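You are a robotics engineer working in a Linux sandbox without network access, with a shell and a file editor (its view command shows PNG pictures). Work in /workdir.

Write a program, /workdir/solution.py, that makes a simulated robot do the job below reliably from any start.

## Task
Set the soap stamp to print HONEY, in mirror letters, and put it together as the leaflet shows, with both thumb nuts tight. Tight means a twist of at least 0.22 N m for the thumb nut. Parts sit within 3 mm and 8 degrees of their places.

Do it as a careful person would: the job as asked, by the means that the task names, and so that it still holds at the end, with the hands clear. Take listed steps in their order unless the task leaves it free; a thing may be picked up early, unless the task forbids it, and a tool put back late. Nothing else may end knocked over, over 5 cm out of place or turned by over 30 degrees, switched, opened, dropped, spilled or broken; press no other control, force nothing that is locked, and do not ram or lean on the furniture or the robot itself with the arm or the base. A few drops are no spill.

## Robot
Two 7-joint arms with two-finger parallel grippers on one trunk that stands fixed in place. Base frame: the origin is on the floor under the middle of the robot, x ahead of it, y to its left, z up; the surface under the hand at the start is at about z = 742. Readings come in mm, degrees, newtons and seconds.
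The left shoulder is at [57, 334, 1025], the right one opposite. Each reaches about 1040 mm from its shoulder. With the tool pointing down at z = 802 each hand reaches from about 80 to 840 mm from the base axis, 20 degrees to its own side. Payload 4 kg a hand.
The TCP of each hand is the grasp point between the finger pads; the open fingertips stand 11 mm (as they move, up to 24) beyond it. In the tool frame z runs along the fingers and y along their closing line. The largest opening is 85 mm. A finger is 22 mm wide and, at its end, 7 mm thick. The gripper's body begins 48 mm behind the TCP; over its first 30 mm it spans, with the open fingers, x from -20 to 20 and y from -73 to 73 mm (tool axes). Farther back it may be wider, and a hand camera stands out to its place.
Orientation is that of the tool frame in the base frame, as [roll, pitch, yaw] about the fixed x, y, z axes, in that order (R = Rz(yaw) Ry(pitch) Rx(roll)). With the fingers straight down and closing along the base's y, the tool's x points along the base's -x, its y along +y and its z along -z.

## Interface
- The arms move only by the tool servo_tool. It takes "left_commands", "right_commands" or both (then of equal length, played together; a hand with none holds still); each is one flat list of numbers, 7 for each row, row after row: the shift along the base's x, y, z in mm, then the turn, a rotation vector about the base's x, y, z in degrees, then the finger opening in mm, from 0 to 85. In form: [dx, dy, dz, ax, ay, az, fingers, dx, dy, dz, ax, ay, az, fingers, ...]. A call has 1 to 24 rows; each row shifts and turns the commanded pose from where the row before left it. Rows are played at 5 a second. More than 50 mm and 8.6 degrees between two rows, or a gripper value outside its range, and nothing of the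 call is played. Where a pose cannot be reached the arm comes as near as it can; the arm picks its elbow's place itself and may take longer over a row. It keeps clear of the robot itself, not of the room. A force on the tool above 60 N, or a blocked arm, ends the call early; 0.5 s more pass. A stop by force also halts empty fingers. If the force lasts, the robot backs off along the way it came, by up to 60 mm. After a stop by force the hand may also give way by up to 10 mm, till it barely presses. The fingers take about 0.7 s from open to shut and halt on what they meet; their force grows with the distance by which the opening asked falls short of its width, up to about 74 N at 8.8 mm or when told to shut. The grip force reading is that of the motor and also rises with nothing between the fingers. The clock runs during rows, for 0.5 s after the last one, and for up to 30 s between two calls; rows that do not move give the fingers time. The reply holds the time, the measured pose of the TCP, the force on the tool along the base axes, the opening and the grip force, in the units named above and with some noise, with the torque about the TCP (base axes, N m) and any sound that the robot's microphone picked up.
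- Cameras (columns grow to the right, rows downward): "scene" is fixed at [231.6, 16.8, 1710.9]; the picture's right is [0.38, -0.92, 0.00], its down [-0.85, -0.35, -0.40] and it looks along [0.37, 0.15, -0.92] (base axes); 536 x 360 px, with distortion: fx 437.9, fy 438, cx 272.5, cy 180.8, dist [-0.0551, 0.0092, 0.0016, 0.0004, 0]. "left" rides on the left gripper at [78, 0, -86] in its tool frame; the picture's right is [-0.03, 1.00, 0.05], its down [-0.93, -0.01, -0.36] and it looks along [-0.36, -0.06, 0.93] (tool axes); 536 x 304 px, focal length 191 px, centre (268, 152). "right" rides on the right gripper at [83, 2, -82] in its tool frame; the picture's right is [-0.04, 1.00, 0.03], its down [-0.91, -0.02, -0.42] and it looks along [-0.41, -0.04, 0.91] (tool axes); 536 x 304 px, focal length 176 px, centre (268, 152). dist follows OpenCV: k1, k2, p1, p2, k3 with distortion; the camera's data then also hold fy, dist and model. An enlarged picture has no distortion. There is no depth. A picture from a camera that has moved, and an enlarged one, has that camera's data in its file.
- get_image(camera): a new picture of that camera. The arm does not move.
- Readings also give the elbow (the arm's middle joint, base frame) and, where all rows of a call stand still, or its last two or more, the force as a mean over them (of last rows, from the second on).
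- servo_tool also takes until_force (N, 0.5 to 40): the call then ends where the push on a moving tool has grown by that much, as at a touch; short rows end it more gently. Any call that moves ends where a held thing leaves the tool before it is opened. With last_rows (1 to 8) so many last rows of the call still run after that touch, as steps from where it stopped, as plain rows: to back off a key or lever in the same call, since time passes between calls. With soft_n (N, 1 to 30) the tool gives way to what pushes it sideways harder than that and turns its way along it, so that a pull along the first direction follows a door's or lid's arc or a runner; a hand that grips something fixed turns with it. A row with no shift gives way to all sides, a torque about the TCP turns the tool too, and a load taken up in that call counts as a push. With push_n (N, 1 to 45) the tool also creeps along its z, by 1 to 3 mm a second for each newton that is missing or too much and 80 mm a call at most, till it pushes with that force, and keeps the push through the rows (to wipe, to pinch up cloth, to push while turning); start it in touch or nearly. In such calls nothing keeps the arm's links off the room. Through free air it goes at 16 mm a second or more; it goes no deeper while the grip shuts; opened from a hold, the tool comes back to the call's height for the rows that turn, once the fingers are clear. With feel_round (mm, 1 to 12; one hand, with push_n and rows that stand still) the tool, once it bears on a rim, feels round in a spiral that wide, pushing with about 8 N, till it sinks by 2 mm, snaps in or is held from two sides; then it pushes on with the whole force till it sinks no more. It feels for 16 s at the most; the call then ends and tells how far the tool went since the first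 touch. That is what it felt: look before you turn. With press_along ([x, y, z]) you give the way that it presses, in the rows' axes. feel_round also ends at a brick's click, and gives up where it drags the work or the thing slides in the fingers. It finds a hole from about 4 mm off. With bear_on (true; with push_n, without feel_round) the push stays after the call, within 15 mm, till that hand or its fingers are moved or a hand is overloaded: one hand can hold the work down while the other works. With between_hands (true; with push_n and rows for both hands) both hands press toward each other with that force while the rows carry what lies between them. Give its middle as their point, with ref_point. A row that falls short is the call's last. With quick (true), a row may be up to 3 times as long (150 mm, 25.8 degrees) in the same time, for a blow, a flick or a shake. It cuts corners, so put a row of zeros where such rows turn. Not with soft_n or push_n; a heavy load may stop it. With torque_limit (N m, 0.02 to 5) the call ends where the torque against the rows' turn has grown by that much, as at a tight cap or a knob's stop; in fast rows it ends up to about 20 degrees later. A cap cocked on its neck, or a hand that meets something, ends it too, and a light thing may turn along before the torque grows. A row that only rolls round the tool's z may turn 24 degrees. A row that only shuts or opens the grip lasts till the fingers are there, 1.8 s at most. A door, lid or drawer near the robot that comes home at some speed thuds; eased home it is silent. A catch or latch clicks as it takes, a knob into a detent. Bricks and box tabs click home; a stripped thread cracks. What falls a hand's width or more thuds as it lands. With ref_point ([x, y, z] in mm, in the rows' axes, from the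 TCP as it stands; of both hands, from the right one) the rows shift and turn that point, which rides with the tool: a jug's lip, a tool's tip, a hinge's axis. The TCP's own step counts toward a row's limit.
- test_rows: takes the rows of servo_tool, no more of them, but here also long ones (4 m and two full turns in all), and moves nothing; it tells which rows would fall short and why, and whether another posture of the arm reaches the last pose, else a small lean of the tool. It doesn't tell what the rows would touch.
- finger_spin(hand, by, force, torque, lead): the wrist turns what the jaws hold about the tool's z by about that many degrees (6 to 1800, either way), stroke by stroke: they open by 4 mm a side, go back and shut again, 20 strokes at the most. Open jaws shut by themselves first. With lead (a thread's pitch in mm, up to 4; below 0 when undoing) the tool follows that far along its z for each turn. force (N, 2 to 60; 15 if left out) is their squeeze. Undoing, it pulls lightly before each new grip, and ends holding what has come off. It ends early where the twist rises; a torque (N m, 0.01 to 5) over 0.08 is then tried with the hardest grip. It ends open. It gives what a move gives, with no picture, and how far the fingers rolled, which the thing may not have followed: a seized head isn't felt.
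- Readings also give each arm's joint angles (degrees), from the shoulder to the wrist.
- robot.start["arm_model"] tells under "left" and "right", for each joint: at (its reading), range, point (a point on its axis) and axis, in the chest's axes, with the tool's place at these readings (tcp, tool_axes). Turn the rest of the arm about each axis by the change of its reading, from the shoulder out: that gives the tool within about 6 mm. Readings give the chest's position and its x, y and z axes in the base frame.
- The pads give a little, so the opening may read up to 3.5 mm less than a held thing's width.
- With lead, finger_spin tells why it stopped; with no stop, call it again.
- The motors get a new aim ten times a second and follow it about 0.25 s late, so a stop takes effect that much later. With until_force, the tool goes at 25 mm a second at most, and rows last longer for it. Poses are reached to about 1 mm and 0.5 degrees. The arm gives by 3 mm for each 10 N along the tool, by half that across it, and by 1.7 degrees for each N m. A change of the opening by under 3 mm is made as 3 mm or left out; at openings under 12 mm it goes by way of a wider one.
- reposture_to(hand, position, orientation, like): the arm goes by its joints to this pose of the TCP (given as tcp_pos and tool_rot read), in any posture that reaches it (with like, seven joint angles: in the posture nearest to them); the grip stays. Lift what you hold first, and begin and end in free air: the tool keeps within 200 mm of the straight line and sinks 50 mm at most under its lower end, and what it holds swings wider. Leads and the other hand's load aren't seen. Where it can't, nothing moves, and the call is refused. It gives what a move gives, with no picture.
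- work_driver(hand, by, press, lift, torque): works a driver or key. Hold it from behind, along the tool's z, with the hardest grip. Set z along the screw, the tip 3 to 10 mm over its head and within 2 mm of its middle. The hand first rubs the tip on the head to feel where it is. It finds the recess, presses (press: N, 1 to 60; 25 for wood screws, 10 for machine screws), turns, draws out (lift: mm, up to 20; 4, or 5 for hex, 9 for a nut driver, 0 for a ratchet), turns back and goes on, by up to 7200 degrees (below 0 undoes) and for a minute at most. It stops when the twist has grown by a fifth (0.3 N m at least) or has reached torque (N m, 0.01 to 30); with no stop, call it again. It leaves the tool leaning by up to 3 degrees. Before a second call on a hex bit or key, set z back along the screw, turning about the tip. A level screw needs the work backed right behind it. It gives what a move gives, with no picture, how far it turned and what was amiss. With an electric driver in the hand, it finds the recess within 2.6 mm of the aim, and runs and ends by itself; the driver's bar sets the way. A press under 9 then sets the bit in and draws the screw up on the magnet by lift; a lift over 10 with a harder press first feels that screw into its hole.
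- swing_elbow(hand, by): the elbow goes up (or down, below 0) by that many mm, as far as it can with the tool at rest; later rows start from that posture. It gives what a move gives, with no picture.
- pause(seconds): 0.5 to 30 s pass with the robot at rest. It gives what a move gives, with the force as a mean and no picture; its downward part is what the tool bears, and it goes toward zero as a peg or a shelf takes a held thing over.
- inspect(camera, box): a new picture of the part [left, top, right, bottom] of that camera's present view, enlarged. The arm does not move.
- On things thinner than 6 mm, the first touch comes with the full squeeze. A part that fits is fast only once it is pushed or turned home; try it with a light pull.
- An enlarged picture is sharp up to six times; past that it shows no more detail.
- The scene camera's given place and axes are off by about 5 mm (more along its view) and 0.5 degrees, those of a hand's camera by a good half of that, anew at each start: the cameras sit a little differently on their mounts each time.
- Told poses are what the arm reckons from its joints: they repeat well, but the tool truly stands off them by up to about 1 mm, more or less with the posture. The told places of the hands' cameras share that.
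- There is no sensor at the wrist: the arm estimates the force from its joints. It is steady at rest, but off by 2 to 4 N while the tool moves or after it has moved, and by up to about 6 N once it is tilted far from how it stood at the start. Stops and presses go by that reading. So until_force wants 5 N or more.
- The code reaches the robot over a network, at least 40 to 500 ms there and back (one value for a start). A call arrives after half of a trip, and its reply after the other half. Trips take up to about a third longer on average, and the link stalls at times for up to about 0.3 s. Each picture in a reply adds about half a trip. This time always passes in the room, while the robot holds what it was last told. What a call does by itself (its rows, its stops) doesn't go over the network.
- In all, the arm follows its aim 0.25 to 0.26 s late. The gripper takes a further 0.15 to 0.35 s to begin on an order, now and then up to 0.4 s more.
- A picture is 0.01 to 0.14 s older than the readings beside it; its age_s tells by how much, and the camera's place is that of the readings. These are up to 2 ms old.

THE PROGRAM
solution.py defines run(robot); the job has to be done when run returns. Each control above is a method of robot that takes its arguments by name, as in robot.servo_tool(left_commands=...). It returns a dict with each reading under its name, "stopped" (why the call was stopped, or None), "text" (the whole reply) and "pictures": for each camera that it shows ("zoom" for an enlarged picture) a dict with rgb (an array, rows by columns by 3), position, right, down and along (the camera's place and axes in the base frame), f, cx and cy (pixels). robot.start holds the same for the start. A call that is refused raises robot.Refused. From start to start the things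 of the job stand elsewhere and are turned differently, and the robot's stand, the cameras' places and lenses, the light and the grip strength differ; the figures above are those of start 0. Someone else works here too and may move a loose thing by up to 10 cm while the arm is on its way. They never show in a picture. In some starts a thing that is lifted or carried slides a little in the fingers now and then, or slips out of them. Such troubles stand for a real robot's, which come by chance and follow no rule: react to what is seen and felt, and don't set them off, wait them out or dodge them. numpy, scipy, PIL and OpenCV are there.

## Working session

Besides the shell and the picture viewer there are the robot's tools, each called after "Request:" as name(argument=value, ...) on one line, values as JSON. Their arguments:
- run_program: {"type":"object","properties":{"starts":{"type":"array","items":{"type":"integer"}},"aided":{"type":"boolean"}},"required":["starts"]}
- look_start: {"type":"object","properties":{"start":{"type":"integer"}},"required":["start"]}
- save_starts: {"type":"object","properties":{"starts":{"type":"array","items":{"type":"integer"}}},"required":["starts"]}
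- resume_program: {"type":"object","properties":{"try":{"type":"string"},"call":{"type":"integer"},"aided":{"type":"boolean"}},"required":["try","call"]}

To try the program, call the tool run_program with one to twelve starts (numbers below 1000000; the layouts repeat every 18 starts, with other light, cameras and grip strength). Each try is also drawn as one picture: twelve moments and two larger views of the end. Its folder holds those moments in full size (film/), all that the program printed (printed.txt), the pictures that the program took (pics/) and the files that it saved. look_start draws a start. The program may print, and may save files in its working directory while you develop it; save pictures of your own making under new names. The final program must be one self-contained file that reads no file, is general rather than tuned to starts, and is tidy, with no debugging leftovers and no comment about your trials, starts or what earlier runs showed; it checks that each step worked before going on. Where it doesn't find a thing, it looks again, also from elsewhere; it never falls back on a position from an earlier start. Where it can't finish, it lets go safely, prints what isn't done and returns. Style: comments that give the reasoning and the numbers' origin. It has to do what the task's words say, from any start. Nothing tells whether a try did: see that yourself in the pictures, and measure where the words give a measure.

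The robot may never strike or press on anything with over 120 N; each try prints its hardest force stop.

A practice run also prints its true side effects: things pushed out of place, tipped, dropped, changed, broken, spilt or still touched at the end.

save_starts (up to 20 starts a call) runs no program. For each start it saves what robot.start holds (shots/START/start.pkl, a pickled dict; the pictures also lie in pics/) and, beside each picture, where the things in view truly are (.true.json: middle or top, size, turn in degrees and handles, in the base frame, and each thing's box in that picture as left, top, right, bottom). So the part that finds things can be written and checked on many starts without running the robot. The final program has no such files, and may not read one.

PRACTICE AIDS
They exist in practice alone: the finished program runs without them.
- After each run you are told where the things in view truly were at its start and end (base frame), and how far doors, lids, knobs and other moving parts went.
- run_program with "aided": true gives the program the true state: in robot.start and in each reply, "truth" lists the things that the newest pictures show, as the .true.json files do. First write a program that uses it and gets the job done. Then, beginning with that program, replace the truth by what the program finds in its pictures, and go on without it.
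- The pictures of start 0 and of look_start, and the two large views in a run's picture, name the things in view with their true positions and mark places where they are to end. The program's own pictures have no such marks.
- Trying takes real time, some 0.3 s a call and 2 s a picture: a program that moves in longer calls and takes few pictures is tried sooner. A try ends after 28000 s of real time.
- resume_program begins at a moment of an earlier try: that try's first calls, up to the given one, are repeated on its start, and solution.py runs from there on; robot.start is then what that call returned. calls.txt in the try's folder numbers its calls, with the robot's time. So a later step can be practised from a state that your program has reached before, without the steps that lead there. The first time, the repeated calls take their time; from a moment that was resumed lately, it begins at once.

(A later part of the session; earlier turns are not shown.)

```bash
cd /workdir && cat src/30_vision.py
```

```text
# ---------------------------------------------------------------------------
# Seeing: shapes are searched for in the hand cameras' pictures by their edges
# and colours, and then fitted to the edges.
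# ---------------------------------------------------------------------------

DIRECTIONS = 8
UNSEEN = 255
GRADES = np.float32(10000)  # pictures are kept as 16-bit numbers, to save memory


def join_tiles(tiles):
    """One picture from rows of tiles. Each tile has its own exposure, which is evened out along the seams."""
    rows, columns = len(tiles), len(tiles[0])
    pick = np.eye(rows * columns).reshape(rows, columns, -1)
    links, jumps = [np.ones(rows * columns)], [np.zeros(3)]
    for i, j in np.ndindex(rows, columns):
        for axis, (k, m) in enumerate(((i + 1, j), (i, j + 1))):
            if k < rows and m < columns:
                links.append(pick[k, m] - pick[i, j])
                ratio = (tiles[i][j].take(-1, axis) + 1.0) / (tiles[k][m].take(0, axis) + 1.0)
                jumps.append(np.percentile(np.log(ratio), range(25, 76), axis=0).mean(0))
    gains = np.exp(np.linalg.lstsq(np.array(links), np.array(jumps), rcond=None)[0]).reshape(rows, columns, 3)
    return np.vstack([np.hstack([np.float32(t * g) for t, g in zip(*row)]) for row in zip(tiles, gains)])


def tints(image):
    """Warmth (log of red to blue) and redness (log of red to green)."""
    red, green, blue = np.moveaxis(np.log(np.exp(image) - 16), -1, 0)
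    return red - blue, red - green


def ramp(value, zero, one):
    return np.clip((value - zero) / (one - zero), 0, 1)


def colour_layers(image, wood_warmth, wood_redness, blue_warmth):
    """How much each pixel looks black, brass, red, blue, grey, and any of these.

    Judging against the table and the blue boards takes out a camera's colour
    cast: bare metal and paper lie a bit under halfway from the one to the other.
    """
    warmth, redness = tints(image)
    cold = (warmth - wood_warmth) / (blue_warmth - wood_warmth)
    light = image.max(2)
    black = ramp(light - np.percentile(light[::4, ::4], 65), -0.4, -0.75)
    red = ramp(redness - wood_redness - 0.2 * (warmth - wood_warmth), 0.2, 0.35)
    brass = ramp(warmth - wood_warmth - 0.2 * black, 0.05, 0.3) * (1 - red)
    blue = ramp(cold, 0.62, 0.8)
    grey = ramp(cold, 0.17, 0.33) * (1 - blue) * (1 - black)
    layers = [black * (1 - brass - red) * (1 - blue), brass, red, blue, grey]
    return layers + [np.minimum(sum(layers), 1)]


class View:
    """A picture, with the pose of the hand that took it."""

    def __init__(self, arm, rgb, focal, centre):
        self.arm, self.tool, self.opening = arm, arm.T, arm.width
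        self.focal, self.centre = focal, np.array(centre) - 0.5
        # Log brightness, so that contrast does not depend on exposure; the 20 keeps the grain of dark areas down.
        self.image = np.uint16(GRADES * np.log(cv2.GaussianBlur(rgb, (0, 0), 0.7) + 20))
        self.layers = {}
        self.hand = fingers(PAD, arm.T, arm.width) + fingers(KNUCKLE, arm.T, arm.width)

    def camera(self):
        return self.tool @ self.arm.mount

    def eye(self):
        return self.camera()[:3, 3]

    def pixels(self, rays):
        return rays[..., :2] / np.maximum(rays[..., 2:], 1) * self.focal + self.centre

    def project(self, points):
        return self.pixels(carry(inv(self.camera()), points))

    def unhidden(self, points, things):
        eye = self.eye()
        sight = unit(points - eye)
        clear = np.ones(len(points), bool)
        for thing in things:
            middle = thing.middle() - eye
            near = clear & (middle @ middle - (sight @ middle) ** 2 < (thing.shape.radius * thing.size) ** 2)
            if near.any():
                clear[near] = ~thing.hides(points[near], eye)
        return clear

    def beside(self, points, things):
        """Which points have none of the things before or behind them."""
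        return self.unhidden(3 * points - 2 * self.eye(), things)

    def shows(self, points, things=()):
        """Which points are in the picture and hidden neither by the fingers nor by one of the things."""
        pixels = self.project(points)
        shown = ((pixels > 4) & (pixels < np.array(self.image.shape[1::-1]) - 5)).all(1)
        shown[shown] = self.unhidden(points[shown], [*self.hand, *things])
        return shown

    def outline(self, thing):
        """Points and directions (in the shape's measures) of the thing's outline and marks."""
        edges = thing.edges()
        to_eye = carry(inv(thing.placing()), self.eye()) - edges[:, 0]
        edges = edges[(to_eye * edges[:, 2]).sum(1) * (to_eye * edges[:, 3]).sum(1) < 0]
        edges = edges[~thing.hides(carry(thing.placing(), edges[:, 0]), self.eye())]
        return edges[:, 0], edges[:, 1], unit(edges[:, 2] + edges[:, 3])

    def cues(self, shrink):
        """Per pixel of the shrunk picture, from 0 to 100: the colours, then edges in eight directions."""
        if shrink not in self.layers:
            image = cv2.resize(self.image, None, fx=1 / shrink, fy=1 / shrink, interpolation=cv2.INTER_AREA) / GRADES
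            across, down = (cv2.Sobel(image, -1, *order) / 8 for order in ((1, 0), (0, 1)))
            xx, xy, yy = (across * across).sum(2), (across * down).sum(2), (down * down).sum(2) + 1e-9
            # Only narrow ridges of slope count: shadows are broad, and wood grain is faint.
            strength = ramp(cv2.morphologyEx(np.sqrt(xx + yy), cv2.MORPH_TOPHAT, np.ones((3, 3))), 0.01, 0.04)
            layers = colour_layers(image, *self.arm.palette)
            for a in np.arange(DIRECTIONS) * np.pi / DIRECTIONS:
                c, s = float(np.cos(a)), float(np.sin(a))
                layers.append(strength * ((s * s * xx - 2 * s * c * xy + c * c * yy) / (xx + yy)) ** 4)
            covered = np.pad(np.zeros(np.array(xx.shape) - 2, np.uint8), 1, constant_values=UNSEEN)
            for part in self.hand:
                hull = cv2.convexHull(np.int32(self.project(part.corners()) / shrink))
                cv2.fillConvexPoly(covered, hull, UNSEEN)
            self.layers[shrink] = np.stack([np.uint8(100 * layer) | covered for layer in layers])
        return self.layers[shrink]

    def evidence(self, thing, others, shifts, step):
        """For each shift of the thing, the sums and counts of three cues: its edges, its colours on it, and round it."""
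        placing = inv(self.camera()) @ thing.placing()
        points, directions, outward = self.outline(thing)
        run = self.pixels(carry(placing, points + directions)) - self.pixels(carry(placing, points))
        slants = COLOURS + np.round(np.arctan2(run[:, 1], run[:, 0]) / np.pi * DIRECTIONS).astype(int) % DIRECTIONS
        skin, normals = thing.shape.skin[:, 0], thing.shape.skin[:, 1]
        facing = (unit(inv(placing)[:3, 3] - skin) * normals).sum(1) > 0.35
        facing[facing] = ~thing.hides(carry(thing.placing(), skin[facing]), self.eye())
        halo = (points + 1.7 * step * outward)[::3]
        akin = [other for other in [thing, *others] if other.shape.colours[0] == thing.shape.colours[0]]
        halo = halo[self.beside(carry(thing.placing(), halo), akin)]
        pixel = norm(thing.middle() - self.eye()) / self.focal
        shrink = 2 ** max(1, int(np.log2(step / pixel)))
        cues = self.cues(shrink)
        moves = np.float32(shifts @ self.camera()[:3, :3]).T
        result = []
        for spots, layer in ((points, slants), (skin[facing], thing.shape.colours[facing]), (halo, thing.shape.colours[:1])):
            stride = 1 + len(spots) // 100 * (len(shifts) > 300)  # a wide search makes do with fewer points
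            spots, layer = spots[::stride], layer[::stride]
            x, y, z = np.float32(carry(placing, spots)).T[..., None] + moves[:, None]
            zoom = float(self.focal / shrink) / np.maximum(z, 1)
            left, top = np.float32((self.centre + 0.5) / shrink)
            where = (layer[:, None], np.int32(y * zoom + top), np.int32(x * zoom + left))
            values = cues.take(np.ravel_multi_index(where, cues.shape, mode="clip"))
            seen = (values != UNSEEN) & self.unhidden(carry(thing.placing(), spots), others)[:, None]
            result.append([(values * seen).sum(0) / 100, 0.85 * seen.sum(0) + 0.15 * len(spots)])
        return np.array(result)

    def relief(self, blur):
        """How sharply the picture changes at each pixel; on shiny metal that outlasts a change of light."""
        slope = norm(np.dstack([cv2.Sobel(self.image / GRADES, -1, *order) for order in ((1, 0), (0, 1))]), axis=2)
        return cv2.GaussianBlur(np.sqrt(slope), (0, 0), blur)

    def surface(self, thing):
        """A few thousand points, evenly spread over the thing as the picture shows it."""
        stride = max(2, int(thing.shape.radius / 8))
        pixels = grid(*[range(0, extent, stride) for extent in self.image.shape[1::-1]])
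        behind = carry(self.camera(), 300 * np.c_[(pixels - self.centre) / self.focal, np.ones(len(pixels))])
        share = thing.struck(behind, self.eye())
        return (behind + share[:, None] * (self.eye() - behind))[share > 0]

    def match(self, placing, points, directions, reach):
        """Looks across each outline point for an edge, up to reach mm away (placing: shape to camera).

        Returns the points that have one, the normals of the planes through
        the camera and those edges, and the size of a pixel there.
        """
        rays = carry(placing, points)
        pixel = rays[:, 2].mean() / self.focal
        at = self.pixels(rays)
        along = unit(self.pixels(carry(placing, points + directions)) - at)
        across = along[:, ::-1] * [1, -1]
        span = max(1.5, round(reach / pixel))
        offsets = np.arange(-span - 1, span + 1.1, 0.5)
        line = at[:, None] + offsets[:, None] * across[:, None]
        profile = np.mean([sample(self.image, line + k * along[:, None]) for k in (-1.5, 0, 1.5)], axis=0) / GRADES
        slope = norm(profile[:, 2:] - profile[:, :-2], axis=2)
        before, peak, after = slope[:, :-2], slope[:, 1:-1], slope[:, 2:]
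        offsets = offsets[2:-2] + 0.25 * (before - after) / np.minimum(before - 2 * peak + after, -1e-6)
        merit = (peak >= np.maximum(before, after)) * (peak > 0.04) * np.sqrt(peak) * np.exp(-(offsets / span) ** 2)
        found = merit.max(1) > 0
        at = at + np.take_along_axis(offsets, merit.argmax(1)[:, None], 1) * across - self.centre
        normals = np.cross(np.c_[at, np.full(len(at), self.focal)], np.c_[along, np.zeros(len(at))])
        return points[found], unit(normals[found]), pixel


def sample(image, pixels):
    return cv2.remap(image, pixels.astype(np.float32), None, cv2.INTER_LINEAR, borderMode=cv2.BORDER_REPLICATE)


def adjust(sights, doubt, reaches, others=()):
    """Finds the unknowns x that lay the outlines on the pictures' edges (robust Gauss-Newton).

    sights(x) lists (view, camera pose, thing); doubt tells how far from 0 each unknown may be.
    """
    def placings(x):
        return np.array([inv(camera) @ thing.placing() for _, camera, thing in sights(x * doubt)])

    x, unknowns = np.zeros(len(doubt)), np.eye(len(doubt))
    for reach in reaches:
        start = placings(x)
        rates = np.stack([(placings(x + 1e-3 * e) - start) / 1e-3 for e in unknowns], axis=1)
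        table = [np.zeros((0, len(x) + 2))]
        for (view, _, thing), placing, rate in zip(sights(x * doubt), start, rates):
            points, directions, _ = view.outline(thing)
            shown = view.shows(carry(thing.placing(), points), others)
            if shown.any():
                points, normals, pixel = view.match(placing, points[shown], directions[shown], reach)
                columns = [(carry(M, points) * normals).sum(1) for M in (placing, *rate)]
                table.append(np.column_stack([np.full(len(points), pixel), *columns]))
        table = np.vstack(table)
        noise, miss, slopes = 0.15 + table[:, 0], table[:, 1], table[:, 2:]
        change = np.zeros(len(x))
        for softness in (1, 0.5, 0.3, 0.3):
            weights = 1 / (1 + ((miss + slopes @ change) / (softness * reach)) ** 2) / noise ** 2
            change = -np.linalg.solve(slopes.T * weights @ slopes + unknowns, slopes.T * weights @ miss + x)
        x += change
    return x * doubt


def nudged(thing, x):
    """The thing after a shift, a turn about its middle and a change of size."""
    middle = thing.middle()
    other = thing.moved(pose(middle + x[:3], x[3:6]) @ pose(-middle) @ thing.T)
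    other.size += x[6]
    return other


def fit(thing, views, others=(), reaches=(2, 1.5, 1, 0.7, 0.5), rise=3, tilt=0, size=0):
    doubt = np.array([3, 3, rise, tilt, tilt, 5, size])
    x = adjust(lambda x: [(v, v.camera(), nudged(thing, x)) for v in views], doubt, reaches, others)
    return nudged(thing, x)


def follow_slide(part, first, view):
    """Where a part (posed in the tool's frame, as of the first view) now is between the fingers.

    It can only shift along the pads and turn on them. One camera is poor at
    depth, so a slide that does not go the way of gravity has to show clearly.
    """
    points = first.surface(part.moved(first.tool @ part.T))
    points = points[first.shows(points)]
    local = np.float32(carry(inv(first.tool @ part.T), points))
    sight = unit((part.middle() - view.arm.mount[:3, 3]) * (1 - Y))
    ways = np.array([[*np.cross(sight, Y) / 2, 0, 0, 0, 0], [*sight * 3, 0, 0, 0, 0], [0, 0, 0, 0, 5, 0, 0]])
    best = np.zeros(7)
    rounds = [(grid(around(24, 1), around(3, 1), around(6, 1)), 5, 2)]
    rounds += [(grid(*[around(2, 1)] * 3) / n, 1, 1) for n in (2, 4, 4, 8, 16)]
    for tries, stride, blur in rounds:
        slides = best + tries @ ways
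        placings = np.float32([inv(view.arm.mount) @ nudged(part, slide).T for slide in slides])
        rays = local[::stride] @ placings[:, :3, :3].swapaxes(1, 2) + placings[:, None, :3, 3]
        unlike = distance.cdist(sample(first.relief(blur), first.project(points[None, ::stride])),
                                sample(view.relief(blur), view.pixels(rays)), "correlation")[0]
        sideways = norm(slides[:, :3] @ view.tool[:2, :3].T, axis=1)
        best = slides[np.nanargmin(unlike + 0.03 * sideways + 0.003 * abs(slides[:, 4]))]
    return nudged(part, best)


def grid(*spans):
    return np.stack(np.meshgrid(*spans, indexing="ij"), -1).reshape(-1, len(spans)).astype(float)


def around(reach, step):
    return np.arange(-round(reach / step), round(reach / step) + 1) * step


def likeness(thing, views, others, step, shifts=np.zeros((1, 3))):
    """How well the pictures bear the thing out, from 0 to 1, for each shift. Scant evidence counts for less."""
    total = sum((view.evidence(thing, others, shifts, step) for view in views), np.zeros((3, 2, len(shifts))))
    edges, inside, outside = total[:, 0] / (total[:, 1] + 1)
    return edges * (0.25 + 0.75 * inside) * (1 - 0.7 * outside)


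def search(guesses, views, others, step, shifts):
    """The guesses, each at its best shift, best first."""
    scores = np.array([likeness(guess, views, others, step, shifts) for guess in guesses])
    return [guesses[i].moved(pose(shifts[scores[i].argmax()]) @ guesses[i].T) for i in np.argsort(-scores.max(1))]
```

```bash
cd /workdir && cat src/40_finding.py src/60_planning.py
```

```text
# ---------------------------------------------------------------------------
# Finding the things on the table
# ---------------------------------------------------------------------------

# ups: which of the shape's directions may point up when it lies at rest.
# period: the turn about its own z after which it looks the same.
Kind = collections.namedtuple("Kind", "name period ups")
KINDS = {
    CLAMP: Kind("window clamp", 180, [Z]),
    BLOCK: Kind("letter block", 180, [Z, X, Y, -Z]),
    SPACER: Kind("spacer", 15, [Z, X]),
    GUIDE: Kind("bar guide", 360, [Z, Y, -Y, X, -Z - 0.2 * X]),
    NUT: Kind("thumb nut", 30, [Z, -Z, X + 0.268 * Y, Z + 0.7 * X]),
}
SURE = 0.42  # true matches mostly have a likeness of 0.45 to 0.75, false ones under 0.3
CHART_X, CHART_Y = np.arange(270, 970, 2), np.arange(-600, 680, 2)  # all of the table that a hand can get at


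def named(part):
    return f"{KINDS[part.shape].name} {part.letter or ''}".strip()


@functools.cache
def glyph(letter, turn):
    """The letter's picture at 4 pixels a mm."""
    xs, ys = around(5.5, 0.25), around(7, 0.25)
    apart = from_strokes(letter, grid(xs, ys)).reshape(len(xs), len(ys))
    return np.float32(np.rot90(ramp(apart, 1.7, 0.9), turn // 90))


def read_letter(block, views, others):
    """The block with its letter named and its y axis up that letter; unchanged if no picture shows it clearly."""
    xs, ys = around(6.75, 0.25), around(8.25, 0.25)
    points = carry(block.placing(), grid(xs, ys, [34.7]))
    choices = [(letter, turn) for letter in STROKES for turn in ((0,) if letter in "HON" else (0, 180))]
    total, weight = np.zeros(len(choices)), 0.01
    for view in views:
        facing = unit(view.eye() - points.mean(0)) @ block.T[:3, 2]
        if facing > 0.3 and view.shows(points, others).mean() > 0.9:
            face = sample(view.image, view.project(points).reshape(len(xs), len(ys), 2))[..., 0] / GRADES
            total += [facing ** 3 * cv2.matchTemplate(face, glyph(*c), cv2.TM_CCOEFF_NORMED).max() for c in choices]
            weight += facing ** 3
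    second, best = np.sort(total / weight)[-2:]
    if best < 0.65 or best - second < 0.12:  # H and N, the most alike, score about 0.2 apart
        return block
    letter, turn = choices[total.argmax()]
    block = block.moved(block.T @ turned(Z * turn))
    block.letter = letter
    return block


def resting(shape, size, up, yaw, spot):
    """The shape with its direction `up` pointing up, its middle over the spot and its lowest corner level with it."""
    thing = Thing(shape, turned(Z * yaw) @ inv(frame((0, 0, 0), X if abs(unit(up) @ Z) > 0.5 else Z, up)), size)
    return thing.moved(pose(spot - np.r_[thing.middle()[:2], thing.corners()[:, 2].min()]) @ thing.T)


def facing(thing, direction, period=180):
    """The thing turned by whole periods, so that its y axis points as nearly as can be in that direction."""
    return max((thing.moved(thing.T @ turned(Z * turn)) for turn in range(0, 360, period)),
               key=lambda other: other.T[:3, 1] @ direction)


def levelled(thing):
    """A fit tilts by up to 4 degrees where a part in fact lies flat."""
    up = max(np.r_[thing.T[:3, :3].T, -thing.T[:3, :3].T], key=lambda axis: axis[2])
    return nudged(thing, np.r_[0, 0, 0, np.degrees(np.cross(up, Z)), 0]) if angle(up, Z) < 5 else thing


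def measure_palette(views, table):
    """The tints of the table (most of what is seen) and of the blue boards (the coldest few percent)."""
    points = grid(CHART_X[40:240:4], CHART_Y[::4], [table])
    seen = [sample(view.image, view.project(points)[None])[0, view.shows(points)] for view in views]
    warmth, redness = tints(np.vstack(seen) / GRADES)
    return [float(np.percentile(*pick)) for pick in ((warmth, 60), (redness, 60), (warmth, 3))]


def draw_charts(views, height, known=()):
    """Plans of the table at that height, 2 mm a cell: one for each colour, less the known parts, and one of bare wood."""
    points = grid(CHART_X, CHART_Y, [height])
    total, weight = np.zeros((COLOURS, len(points))), np.full(len(points), 0.02)
    for view in views:
        shown = view.shows(points)
        column, row = np.int32(view.project(points[shown]) / 2).T
        steep = unit(view.eye() - points[shown])[:, 2] ** 8  # steep views count most
        colours = view.cues(2)[:COLOURS, row, column] % UNSEEN * view.beside(points[shown], known)
        total[:, shown] += steep * colours / 100
        weight[shown] += steep
    charts = (total / weight).reshape(COLOURS, len(CHART_X), -1)
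    charts[BLUE] = ndimage.grey_closing(charts[BLUE], 35)  # the boards go on under what lies on them
    wood = (charts[NOT_WOOD] < 0.45) & (weight.reshape(len(CHART_X), -1) > 0.06)
    patches = ndimage.label(ndimage.binary_opening(wood, iterations=2))[0]
    top = np.argwhere(patches == 1 + np.bincount(patches.ravel())[1:].argmax())
    top = cv2.fillConvexPoly(np.zeros(wood.shape), cv2.convexHull(np.int32(top[:, ::-1])), 1)
    return charts * cv2.erode(top, np.ones((15, 15))), wood * top


def peaks(chart, apart, least):
    """Cells of the chart's highest spots, highest first."""
    chart = chart.copy()
    while chart.max() > least:
        i, j = np.unravel_index(chart.argmax(), chart.shape)
        yield i, j
        chart[np.hypot(CHART_X[:, None] - CHART_X[i], CHART_Y - CHART_Y[j]) < apart] = 0


def nearest_views(views, point, count):
    return sorted(views, key=lambda v: -v.shows(point + ring(0, 20, 0, 6)).mean() / norm(v.eye() - point) ** 2)[:count]


def best_fit(guesses, views, others, **freedom):
    """Fits each guess and returns the best, with its score set. It also counts how many edges a fit accounts for."""
    fitted = [fit(guess, views, others, **freedom) for guess in guesses]
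    for thing in fitted:
        thing.score = likeness(thing, views, others, 1 + thing.shape.radius / 150)[0]
    return max(fitted, key=lambda thing: thing.score ** 2 * sum(len(view.outline(thing)[0]) for view in views))


def taken(spot, others):
    return any(other.hides(spot[None], spot + 400 * Z)[0] for other in others)


def find_large(shape, charts, views, others, sizes, levels):
    """The best match for a large thing, sought where its footprint fits the chart of its colour."""
    chart = charts[GREY if shape is LEAFLET else shape.colours[0]]
    yaws, fits = np.zeros((2, *chart.shape))
    for yaw in range(-90, 90, 3):
        corners = carry(turned(Z * yaw), shape.corners)[:, 1::-1] * np.mean(sizes) / 2
        half = int(abs(corners).max()) + 9
        inside = cv2.fillConvexPoly(np.zeros((2 * half + 1,) * 2), cv2.convexHull(np.int32(corners + half + 0.5)), 1)
        rim = cv2.dilate(inside, cv2.getStructuringElement(cv2.MORPH_ELLIPSE, (15, 15))) - inside
        kernel = inside / inside.sum() - 0.7 * rim / rim.sum()
        match = cv2.filter2D(chart, -1, kernel, borderType=cv2.BORDER_REPLICATE)
        yaws[match > fits], fits = yaw, np.maximum(fits, match)
    step = 1 + shape.radius / 70
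    shifts = grid(*[around(shape.radius / 4, step)] * 2, np.subtract(levels, levels[0]))
    best = Thing(shape, pose())
    for i, j in itertools.islice(peaks(fits, 110, 0.01), 12):
        spot, yaw = np.array([CHART_X[i], CHART_Y[j], levels[0]]), yaws[i, j]
        if taken(spot, [other for other in others if other.shape.colours[0] in (shape.colours[0], NOT_WOOD)]):
            continue
        near = nearest_views(views, spot, max(6, int(shape.radius / 23)))
        guesses = [Thing(shape, pose(spot, Z * (yaw + turn)), size) for turn in (-3, 0, 3, 90) for size in sizes]
        thing = best_fit(search(guesses, near, others, 1.4 * step, shifts)[:3], near, others,
                         reaches=(6, 4, 3, 2, 1.5, 1), size=0.03 * (len(sizes) > 1))
        best = max(best, thing, key=lambda t: t.score)
        if best.score > (SURE if shape.radius < 150 else 0.25):  # nothing else is as large as those
            break
    return best


def spots_of(shape, charts, others, height):
    """Where the charts show a patch of the shape's colours that is not a picture on the leaflet."""
    chart = ndimage.gaussian_filter(charts[np.unique(shape.colours)].sum(0), shape.radius / 8)
    spots = [np.array([CHART_X[i], CHART_Y[j], height]) for i, j in peaks(chart, 8 + 0.7 * shape.radius, 0.35)]
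    return [spot for spot in spots if not taken(spot, [other for other in others if other.shape is LEAFLET])]


def postures(shape, size, ups, spot):
    return [resting(shape, size, up, yaw, spot) for up in ups
            for yaw in range(0, 360 if up[:2].any() else KINDS[shape].period, 15)]


def identify(guesses, views, others):
    """The best fit of the guesses. A letter that reads clearly bears a block out, however deep it stands in a slot."""
    near = nearest_views(views, guesses[0].middle(), 4)
    part = levelled(best_fit(guesses, near, others, tilt=5))
    read = read_letter(part, views, others) if part.shape is BLOCK else part
    read.score += 0.15 * (read is not part)
    return read


def second_opinion(part, views, others):
    """The part, or the same one lying another way if the views clearly speak for that."""
    guesses = postures(part.shape, part.size, KINDS[part.shape].ups, np.r_[part.middle()[:2], part.bottom()])
    guesses = search(guesses, views, others, 1.5, grid(around(6, 1.5), around(6, 1.5), [0]))
    rival = best_fit(guesses[:3], views, others, rise=0)
    return rival if rival.score > part.score + 0.12 else part


def match_lying(shape, size, spot, views, others):
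    """The best match for a part that lies flat about that spot of the table, or on a board there."""
    step, reach = 1 + shape.radius / 25, 4 + 0.4 * shape.radius
    levels = [0, 8, 16] if any(other.gap(spot + 10 * Z) < 20 for other in others) else [0, 8]
    shifts = grid(around(reach, step), around(reach, step), np.multiply(levels, size))
    guesses = postures(shape, size, KINDS[shape].ups, spot)
    return identify(search(guesses, nearest_views(views, spot, 3), [], step, shifts)[:4], views, others)


def match_leaning(shape, size, spot, views, others):
    """The best match for a part that has its middle about the spot and is turned any way at all."""
    step, reach = 1.5 + shape.radius / 20, 4 + 0.3 * shape.radius
    ups = [up for up in grid(*[around(2, 1)] * 3) if abs(up).max() == 2 and heading(up) % 360 < KINDS[shape].period]
    guesses = [guess.moved(pose(spot - guess.middle()) @ guess.T) for guess in postures(shape, size, ups, spot)]
    near = nearest_views(views, spot, 3)
    guesses = search(guesses, near, [], step, grid(around(reach, step), around(reach, step), around(10, step)))
    for turn, count in ((8, 12), (4, 4)):
        step *= 0.75
        guesses = [nudged(guess, np.r_[0, 0, 0, change, 0]) for guess in guesses[:count]
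                   for change in grid(*[around(turn, turn)] * 3)]
        guesses = search(guesses, near, others, step, grid(*[around(2 * step, step)] * 3))
    return identify(guesses[:4], views, others)


def find_parts(wanted, needed, expected, views, fixed, size, table):
    """The loose parts; wanted counts them by shape.

    They are sought where they are expected, then lying flat anywhere, and
    those of the shape that is needed next also leaning on something.
    """
    def missing(shape):
        return wanted[shape] > sum(part.shape is shape for part in found)

    def known():
        return [thing for thing in fixed + found if thing.shape.radius < 50]

    def accept(least):
        for part in sorted(matches, key=lambda t: -t.score):
            rivals = [] if part.shape is CLAMP else known()
            if part.score > least and missing(part.shape) and all(other.gap(part.middle()) > 3 for other in rivals):
                found.append(part)

    found, matches = [], [identify([part], views, fixed) for part in expected]
    accept(SURE)
    for shape in filter(missing, wanted):
        charts, others = draw_charts(views, table + 16, known())[0], fixed + found
        if shape is CLAMP:
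            matches.append(find_large(CLAMP, charts, views, others, [size], table + np.array([0, 8, 20]) * size))
        else:
            matches += [match_lying(shape, size, spot, views, others) for spot in spots_of(shape, charts, others, table)]
        accept(SURE)
    for height in table + np.array([16, 36, 56]):
        if missing(needed):
            for spot in spots_of(needed, draw_charts(views, height, known())[0], fixed, height)[:4]:
                if missing(needed):
                    matches.append(match_leaning(needed, size, spot, views, fixed + found))
                    accept(SURE)
    accept(0.15)
    return found


# ---------------------------------------------------------------------------
# Choosing the hand and the grip, and any stops on the table that are needed
# to stand a part up, to take it another way or to pass it to the other hand
# ---------------------------------------------------------------------------

PLAY = 8  # the fingers open this much wider than a part, to take it and to let it go
CARRY = 95  # a part is carried this high over the table, which clears the studs by 30 mm

# across: the closing line; spot: what the fingers aim at; depths: how far their tips go past it, best first;
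# tilts: about the closing line; offsets: of the fingers along their width; cost: how poor a hold it is.
Hold = collections.namedtuple("Hold", "across width spot depths tilts offsets cost")
ANY_TILT, SLIGHT_TILT = range(-180, 180, 15), (0, -7, 7, -15, 15, -30, 30)
HOLDS = {
    # A finger is wider than a block: set 4.7 mm aside, it stays 2 mm clear of the next block in the row.
    BLOCK: [Hold(Y, 16, (0, 0, 27), (4.8, 3, 1), SLIGHT_TILT, (0, -4.7, 4.7), 0),
            Hold(Y, 22, (0, 0, 16), (3, -1, -3), ANY_TILT, (0,), 0),
            Hold(X, 14, (0, 0, 16), (3, -1), ANY_TILT, (0,), 0.3),
            Hold(Z, 35, (0, 0, 17.5), (3, -1), range(-180, 180, 30), (0,), 2)],
    SPACER: [Hold(Y, 20, (0, 0, 6.5), (3.5, 1, -2.5), ANY_TILT, (0, -5, 5), 0),
             Hold(Z, 13, (0, 0, 6.5), (4, 0), range(-180, 180, 30), (0, -5, 5), 1)],
    CLAMP: [Hold(Y, 50, (0, 0, 3), (6, 1.5), SLIGHT_TILT, (0, -25, 25), 0)],
    GUIDE: [Hold(Y, 36, (-13, 0, 6), (3, 0, -1.5), ANY_TILT, (0,), 0),
            Hold(X, 48, (-12, 0, 6), (3, -1), ANY_TILT, (0,), 1),
            Hold(Z, 11, (-12, 0, 5.5), (3,), ANY_TILT, (0,), 1)],
    NUT: [Hold(Y - 0.268 * X, 29, (0, 0, 10.5), (2.5, 0, -2.5), ANY_TILT, (0,), 0),
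          Hold(Z, 16, (0, 0, 8), (6,), range(-180, 180, 30), (0,), 1)],
}
Grasp = collections.namedtuple("Grasp", "T width cost")  # T: the tool's pose in the part's frame
Transfer = collections.namedtuple("Transfer", "arm part grasp target final")


@functools.cache
def hand_points(opening):
    """Points on the hand, in the tool's frame, and the room that each is to keep."""
    parts = [(pad, 0.4) for pad in fingers(PAD, pose(), opening)] + [(k, 1.5) for k in fingers(KNUCKLE, pose(), opening)]
    clouds = [(carry(part.T, np.r_[part.shape.skin[:, 0], part.shape.edges[::2, 0]]), room)
              for part, room in parts + [(Thing(PALM, pose()), 4)]]
    return np.vstack([points for points, _ in clouds]), np.concatenate([np.full(len(p), room) for p, room in clouds])


def clearance(T, openings, things, table=-np.inf):
    """The room (up to 10 mm) that the hand at T has to spare from the things and the table."""
    least = 10
    for opening in openings:
        points, room = hand_points(round(opening, 1))
        points = carry(T, points)
        least = min(least, (points[:, 2] - room).min() - table - 0.8)
        for thing in things:
            corners = thing.corners()
            near = ((points > corners.min(0) - 14) & (points < corners.max(0) + 14)).all(1)
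            if near.any():
                least = min(least, (thing.gap(points[near]) - room[near]).min())
    return least


@functools.cache
def grasps_of(shape, size):
    grasps = []
    for hold in HOLDS[shape]:
        down = -X if hold.across @ Z else -Z
        straight = frame(np.multiply(hold.spot, size), np.cross(hold.across, down), down)
        width = hold.width * size
        for tilt, flip, offset, depth in itertools.product(hold.tilts, (0, 180), hold.offsets, hold.depths):
            T = straight @ turned(Y * tilt) @ turned(Z * flip) @ pose([offset, 0, depth * size - fingertip(width)])
            if clearance(T, [width + 2], [Thing(shape, pose(), size)]) > 0.3:
                cost = hold.cost + 0.2 * (hold.depths[0] - depth) + 0.03 * abs(offset)
                grasps.append(Grasp(T, width, cost))
    return grasps


def alike(thing):
    """The thing at all poses in which it is the same."""
    period = 360 if thing.letter in tuple("EYKL") else KINDS[thing.shape].period
    ends = [thing.T] + [thing.at(pose(2 * SPACER.middle, X * 180))] * (thing.shape is SPACER)
    return [thing.moved(T @ turned(Z * turn)) for T in ends for turn in range(0, 360, period)]


def set_aside(part, spot, ups):
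    """The part in all ways that it could be put down at the spot."""
    return [part.moved(resting(part.shape, part.size, up, yaw, spot).T) for up in ups for yaw in range(0, 360, 30)]


def plan_transfer(arms, part, goals, obstacles, spot, upright=False):
    """The first of the cheapest series of transfers that brings the part to one of the goals.

    spot is free table for stops on the way; upright demands a vertical tool at the goal.
    """
    grasps = grasps_of(part.shape, part.size)
    starts = alike(part)
    ups = {BLOCK: [Z, X, -X, Y, -Y], SPACER: [Z], CLAMP: [Z], GUIDE: [Z, Y, -Y, X], NUT: [Z, X + 0.268 * Y]}[part.shape]
    places = starts + goals + set_aside(part, spot, ups)
    ends = len(starts) + len(goals)
    tools = np.array([place.T for place in places])[:, None] @ np.array([grasp.T for grasp in grasps])
    aloft = raised(tools, np.array([[spot[2] + CARRY - place.bottom()] for place in places]))
    tilt = np.degrees(np.arccos(np.clip(-tools[..., 2, 2], -1, 1)))
    allowed = (tilt < 62) & (abs(tools[..., 2, 1]) < 0.55)
    if upright:
        allowed[len(starts):ends] &= tilt[len(starts):ends] < 2

    # cost[place, arm, grasp]. Obstacles take long to check, so that is done only for what is about to be chosen.
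    cost = np.full((len(places), len(arms), len(grasps)), np.inf)
    for a, arm in enumerate(arms):
        joints, spare = arm.posture(aloft[allowed], tools[allowed])
        far = norm(tools[allowed][:, :2, 3] - arm.shoulder[:2], axis=1)
        effort = (15 - spare) / 10 + ramp(far, 550, 800) + tilt[allowed] / 40 + abs(joints[:, 6]) / 400
        cost[:, a][allowed] = np.where(spare > 0, effort, np.inf)
    cost += [grasp.cost for grasp in grasps]
    checked = set()
    while True:
        still_to_go = np.full(len(places), np.inf)
        still_to_go[len(starts):ends] = 0
        for _ in range(4):
            onward = (cost + still_to_go[:, None, None])[len(starts):]
            totals = cost + onward.min(0) + 6  # a transfer more weighs as much as several awkward grips
            still_to_go = np.minimum(still_to_go, totals.min((1, 2)))
        here, series = still_to_go[:len(starts)].argmin(), []
        if still_to_go[here] == np.inf:
            raise Setback(f"no hand can take the {named(part)} to its place")
        while still_to_go[here] > 0:
            a, g = np.unravel_index(totals[here].argmin(), cost.shape[1:])
            there = len(starts) + onward[:, a, g].argmin()
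            series.append((here, there, a, g))
            here = there
        unchecked = {(place, g) for *pair, _, g in series for place in pair} - checked
        if not unchecked:
            here, there, a, g = series[0]
            return Transfer(arms[a], places[here], grasps[g], places[there], there < ends)
        for place, g in unchecked:
            room = clearance(tools[place, g], [grasps[g].width - 2, grasps[g].width + PLAY], obstacles, spot[2])
            cost[place, :, g] += ramp(room, 3, 0) if room > 0 else np.inf
        checked |= unchecked
```

```bash
cd /workdir && cat dev/hooks.py dev/xc.py dev/spin.sh; ls runs
```

```text
# ---- development hooks (never in the final program)
import pickle as _pk, time as _tm, traceback as _tb, sys as _sys
np.set_printoptions(precision=2,suppress=True,linewidth=200)
class _Rec:
    def __init__(s,robot):
        s.r=robot;s.start=robot.start;s.Refused=robot.Refused;s.log=[];s.t=0;s.n=0;s.truth=robot.start.get('truth')
    def __getattr__(s,name):
        def f(**k):
            try: r=getattr(s.r,name)(**k)
            except s.Refused as e: _say('REFUSED',name,k,e);raise
            s.n+=1;s.t=r.get('t',s.t);s.last=r
            if name!='inspect': s.log.append((s.n,name,k,dict(r,pictures=None)))
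            extra=' | '.join(l for l in r['text'].split('\n') if l and not l.startswith(('t:','left_','right_','chest','stopped','left joints allow','right joints allow')))
            if name not in('inspect','get_image') and (r.get('stopped') or extra): _say('  reply',name,{a:b for a,b in k.items() if 'commands' not in a and a not in('position','orientation','like')},(r.get('stopped') or '').replace('the force on the tool changed by as much as was asked','force').split('; the commanded')[0],'|',extra[:300])
            return r
        return f
_LOGF=open('log.txt','w');_VF=open('views.pkl','wb');_B=[];_NV=[0]
def _say(*a): print('[%d %.0f v%d]'%(_R.n,_R.t,_NV[0]-1),*a,file=_LOGF,flush=True)
_SN={v:k for k,v in list(globals().items()) if isinstance(v,Shape)}
def _nm(t): return t.letter or _SN[t.shape].lower()
def _ds(t): return '%s %s y%.1f t%.1f s%.2f'%(_nm(t),t.middle().round(1),heading(t.T[:,0]),angle(t.T[:3,2],Z),t.score)
def _pt(t): return t and (_SN[t.shape],t.T,t.size,t.letter,t.score)
def _wrap(owner,name,after=None,before=None):
    g=globals();f=g[name] if owner is None else getattr(owner,name)
    def w(*a,**k):
        b=before(*a,**k) if before else None
        r=f(*a,**k)
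        if after: after(b if before else r,*a,**k)
        return r
    if owner is None: g[name]=w
    else: setattr(owner,name,w)
def _view(r,v,arm,rgb,focal,centre):
    b=_B[0];_NV[0]+=1
    _pk.dump(dict(n=_R.n,arm=arm.name,T=arm.T,width=arm.width,mount=arm.mount,palette=arm.palette,held=_pt(arm.held),things=[_pt(t) for t in b.things()],mounted=len(b.mounted),table=b.table,
      rgb=cv2.imencode('.jpg',np.clip(rgb[...,::-1],0,255).astype(np.uint8),[cv2.IMWRITE_JPEG_QUALITY,98,cv2.IMWRITE_JPEG_SAMPLING_FACTOR,cv2.IMWRITE_JPEG_SAMPLING_FACTOR_444])[1],focal=focal,centre=centre,
      where=[f.name for f in _tb.extract_stack() if f.name not in('w','_view','picture','look','run','<module>')][-3:]),_VF);_VF.flush()
_wrap(View,'__init__',_view)
_wrap(Bench,'__init__',lambda r,b,*a:_B.append(b))
_wrap(Bench,'take_stock',lambda r,b,*a:_say('STOCK table %.1f size %.3f wall %.0f\n   '%(b.table,b.base.size,b.arms[0].wall),'\n    '.join(_ds(t) for t in [b.base]+b.fixtures+b.loose)))
_wrap(None,'plan_transfer',lambda r,*a,**k:_say('PLAN',r.arm.name,_ds(r.part),'->',_ds(r.target),'w%.1f'%r.grasp.width,'tilt %.0f/%.0f'%tuple(angle((t.T@r.grasp.T)[:3,2],-Z) for t in (r.part,r.target)),'tip',carry(r.grasp.T,Z*fingertip(r.grasp.width)).round(1),'final' if r.final else ''))
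_wrap(Arm,'hold',lambda r,a,p,g,*_:_say('  HOLD w%.1f/%.1f'%(a.width,g.width),'off',(a.held.middle()-p.moved(inv(g.T)).middle()).round(1),'r%.1f'%step_between(inv(g.T),a.held.T)[4]))
_wrap(None,'follow_slide',lambda r,p,*a:(norm(step_between(p.T,r.T))>.01) and _say('  SLIDE',(r.middle()-p.middle())[[0,2]].round(1),'r%.1f'%step_between(p.T,r.T)[4]))
_wrap(Bench,'refit_base',lambda b,j,*a:_say('  BASE d',step_between(b.T,j.base.T)[[0,1,5]].round(1)),lambda j,*a:j.base)
_wrap(Job,'examine',lambda T,j,a,p,*_:_say('  SEEN',_ds(p),'d',step_between(T,p.T)[[0,1,5]].round(1)),lambda j,a,p,*_:p.T)
_wrap(Job,'sits',lambda r,j,p,s:norm(p.middle()-j.seated(s).middle())<12 and _say('  SITS',r,(p.middle()-j.seated(s).middle()).round(1)))
_wrap(Arm,'lower',lambda r,a,T,f:(f!=8 or r>1) and _say('  LOWER %d short %.1f'%(f,r-{12:4,6:3}.get(f,0)),step_between(T,a.T)[:2].round(1),'F',a.force))
def _lk(r,t,*a):
    w=_sys._getframe(2).f_code.co_name
    if (w=='examine' and r[0]<.36) or (w=='sight_base' and r[0]<.25) or w=='take_stock': _say('  LOW',w,_nm(t),r)
_wrap(None,'likeness',_lk)
_wrap(Bench,'match_stamp',lambda r,*a:_sys._getframe(2).f_code.co_name=='sight_base' and (r[0]<.7 or norm(r[1])>1.5) and _say('  STAMP %.2f'%r[0],r[1]))
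_wrap(Bench,'seek_base',lambda b,j,*a:_say('  SEEK d',step_between(b.T,j.base.T)[[0,1,5]].round(1)),lambda j,*a:j.base)
_wrap(None,'match_leaning',lambda r,s,z,p,*a:_say('  LEANING',p,_ds(r)))
_wrap(Bench,'room_on_way',lambda r,b,a,w:(r<8 or len(w)>1) and _say('  WAY',len(w),'%.1f'%r))
_wrap(Job,'tighten',lambda r,j,n,s:_say('NUT %.1f'%(n.T[2,3]-j.table-51*n.size)))
_wrap(None,'second_opinion',lambda r,p,*a:r is not p and _say('  RIVAL',_ds(p),'->',_ds(r)))
import resource as _rs
_print=print
def print(*a,**k):
    _print(*a,**k)
    if 'file' not in k: _say('PRINT',*a)
_run=run
def run(robot):
    global _R
    _R=_Rec(robot);t0=_tm.time()
    try: _run(_R)
    except BaseException: _say(_tb.format_exc());raise
    finally:
        _say('END real %.0f cpu %.0f mem %.0f'%(_tm.time()-t0,_tm.process_time(),_rs.getrusage(0).ru_maxrss/1024))
        _pk.dump((dict(robot.start,pictures={c:dict(p,rgb=None) for c,p in robot.start['pictures'].items()}),_R.log),open('rec.pkl','wb'))
import numpy as np
def run(robot):
    st=robot.start
    h=min(('left','right'),key=lambda h:st[h+'_tcp_pos'][2]);P=np.array(st[h+'_tcp_pos']);F=open('log.txt','w')
    def tr(tag,r):
        t=robot.get_image(camera=h)['truth']
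        n=min((x for x in t if 'nut' in x['name']),key=lambda x:np.linalg.norm(np.array(x['centre'][:2])-P[:2]),default=None)
        b=[x for x in t if 'base' in x['name']]
        print(tag,'z',r[h+'_tcp_pos'][2],'yaw',r[h+'_tool_rot'][2],'w',r[h+'_gripper_width'],'Fz',r[h+'_wrist_force'][2],'Tz',r[h+'_torque'][2],'| nut',n and (n['centre'][2],n['yaw']),'base',b and b[0]['yaw'],(r['stopped'] or '')[:90],file=F,flush=True)
    def play(rows,**k): return robot.servo_tool(**{h+'_commands':[float(v) for r in rows for v in r]},**k)
    def turn(d,n,o,dz=0): return [[0,0,dz/n,0,0,d/n,o]]*n
    def nip(q,by=-36,back=30):
        play(turn(back,4,42));r=play(turn(0,3,0));y=r[h+'_tool_rot'][2]
        r=play(turn(0,4,0)+turn(by,20,0),push_n=20,torque_limit=q)
        tr('nip %.2f rolled %.1f'%(q,(r[h+'_tool_rot'][2]-y+180)%360-180),r);r=play(turn(0,3,42));tr('  open',r)
        play(turn(0,2,42,P[2]-r[h+'_tcp_pos'][2]))
    tr('spin',robot.finger_spin(hand=h,by=720,force=20,torque=.08,lead=1.25))
    nip(.4);nip(.4);nip(3,60,-60)
    tr('spin',robot.finger_spin(hand=h,by=120,force=20,torque=.08,lead=1.25))
    for q in(.15,.22,.3,.4,.5): nip(q,back=0)
    play(turn(0,5,42,50))
for r in "$@"; do echo "== $r"; grep "finger_spin\|NUT\|SEEK\|PRINT\|END" runs/$r/log.txt | grep -v "rolled: 720" | sed "s/reply finger_spin {'hand': //; s/'force'.*'torque'//; s/, 'lead': 1.25}//; s/the twist at the wrist rose to the torque asked for/TORQ/; s/fingers rolled//" | cut -c1-260; done
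002_start0
003_start0
006_start0
007_start1
008_start10
008_start11
008_start18
008_start19
008_start2
008_start3
008_start4
008_start5
008_start6
008_start7
008_start8
008_start9
009_start0
010_start0
011_start12
011_start13
011_start14
011_start15
011_start16
011_start17
012_start0
012_start16
012_start2
013_start15
013_start16
013_start2
013_start20
013_start33
013_start34
014_start0
014_start1
014_start13
014_start2
015_start1
015_start11
015_start17
015_start3
015_start4
015_start8
015_start9
016_start23
016_start24
016_start25
016_start26
016_start28
016_start30
016_start32
016_start51
017_start25
018_start25
019_start25
```

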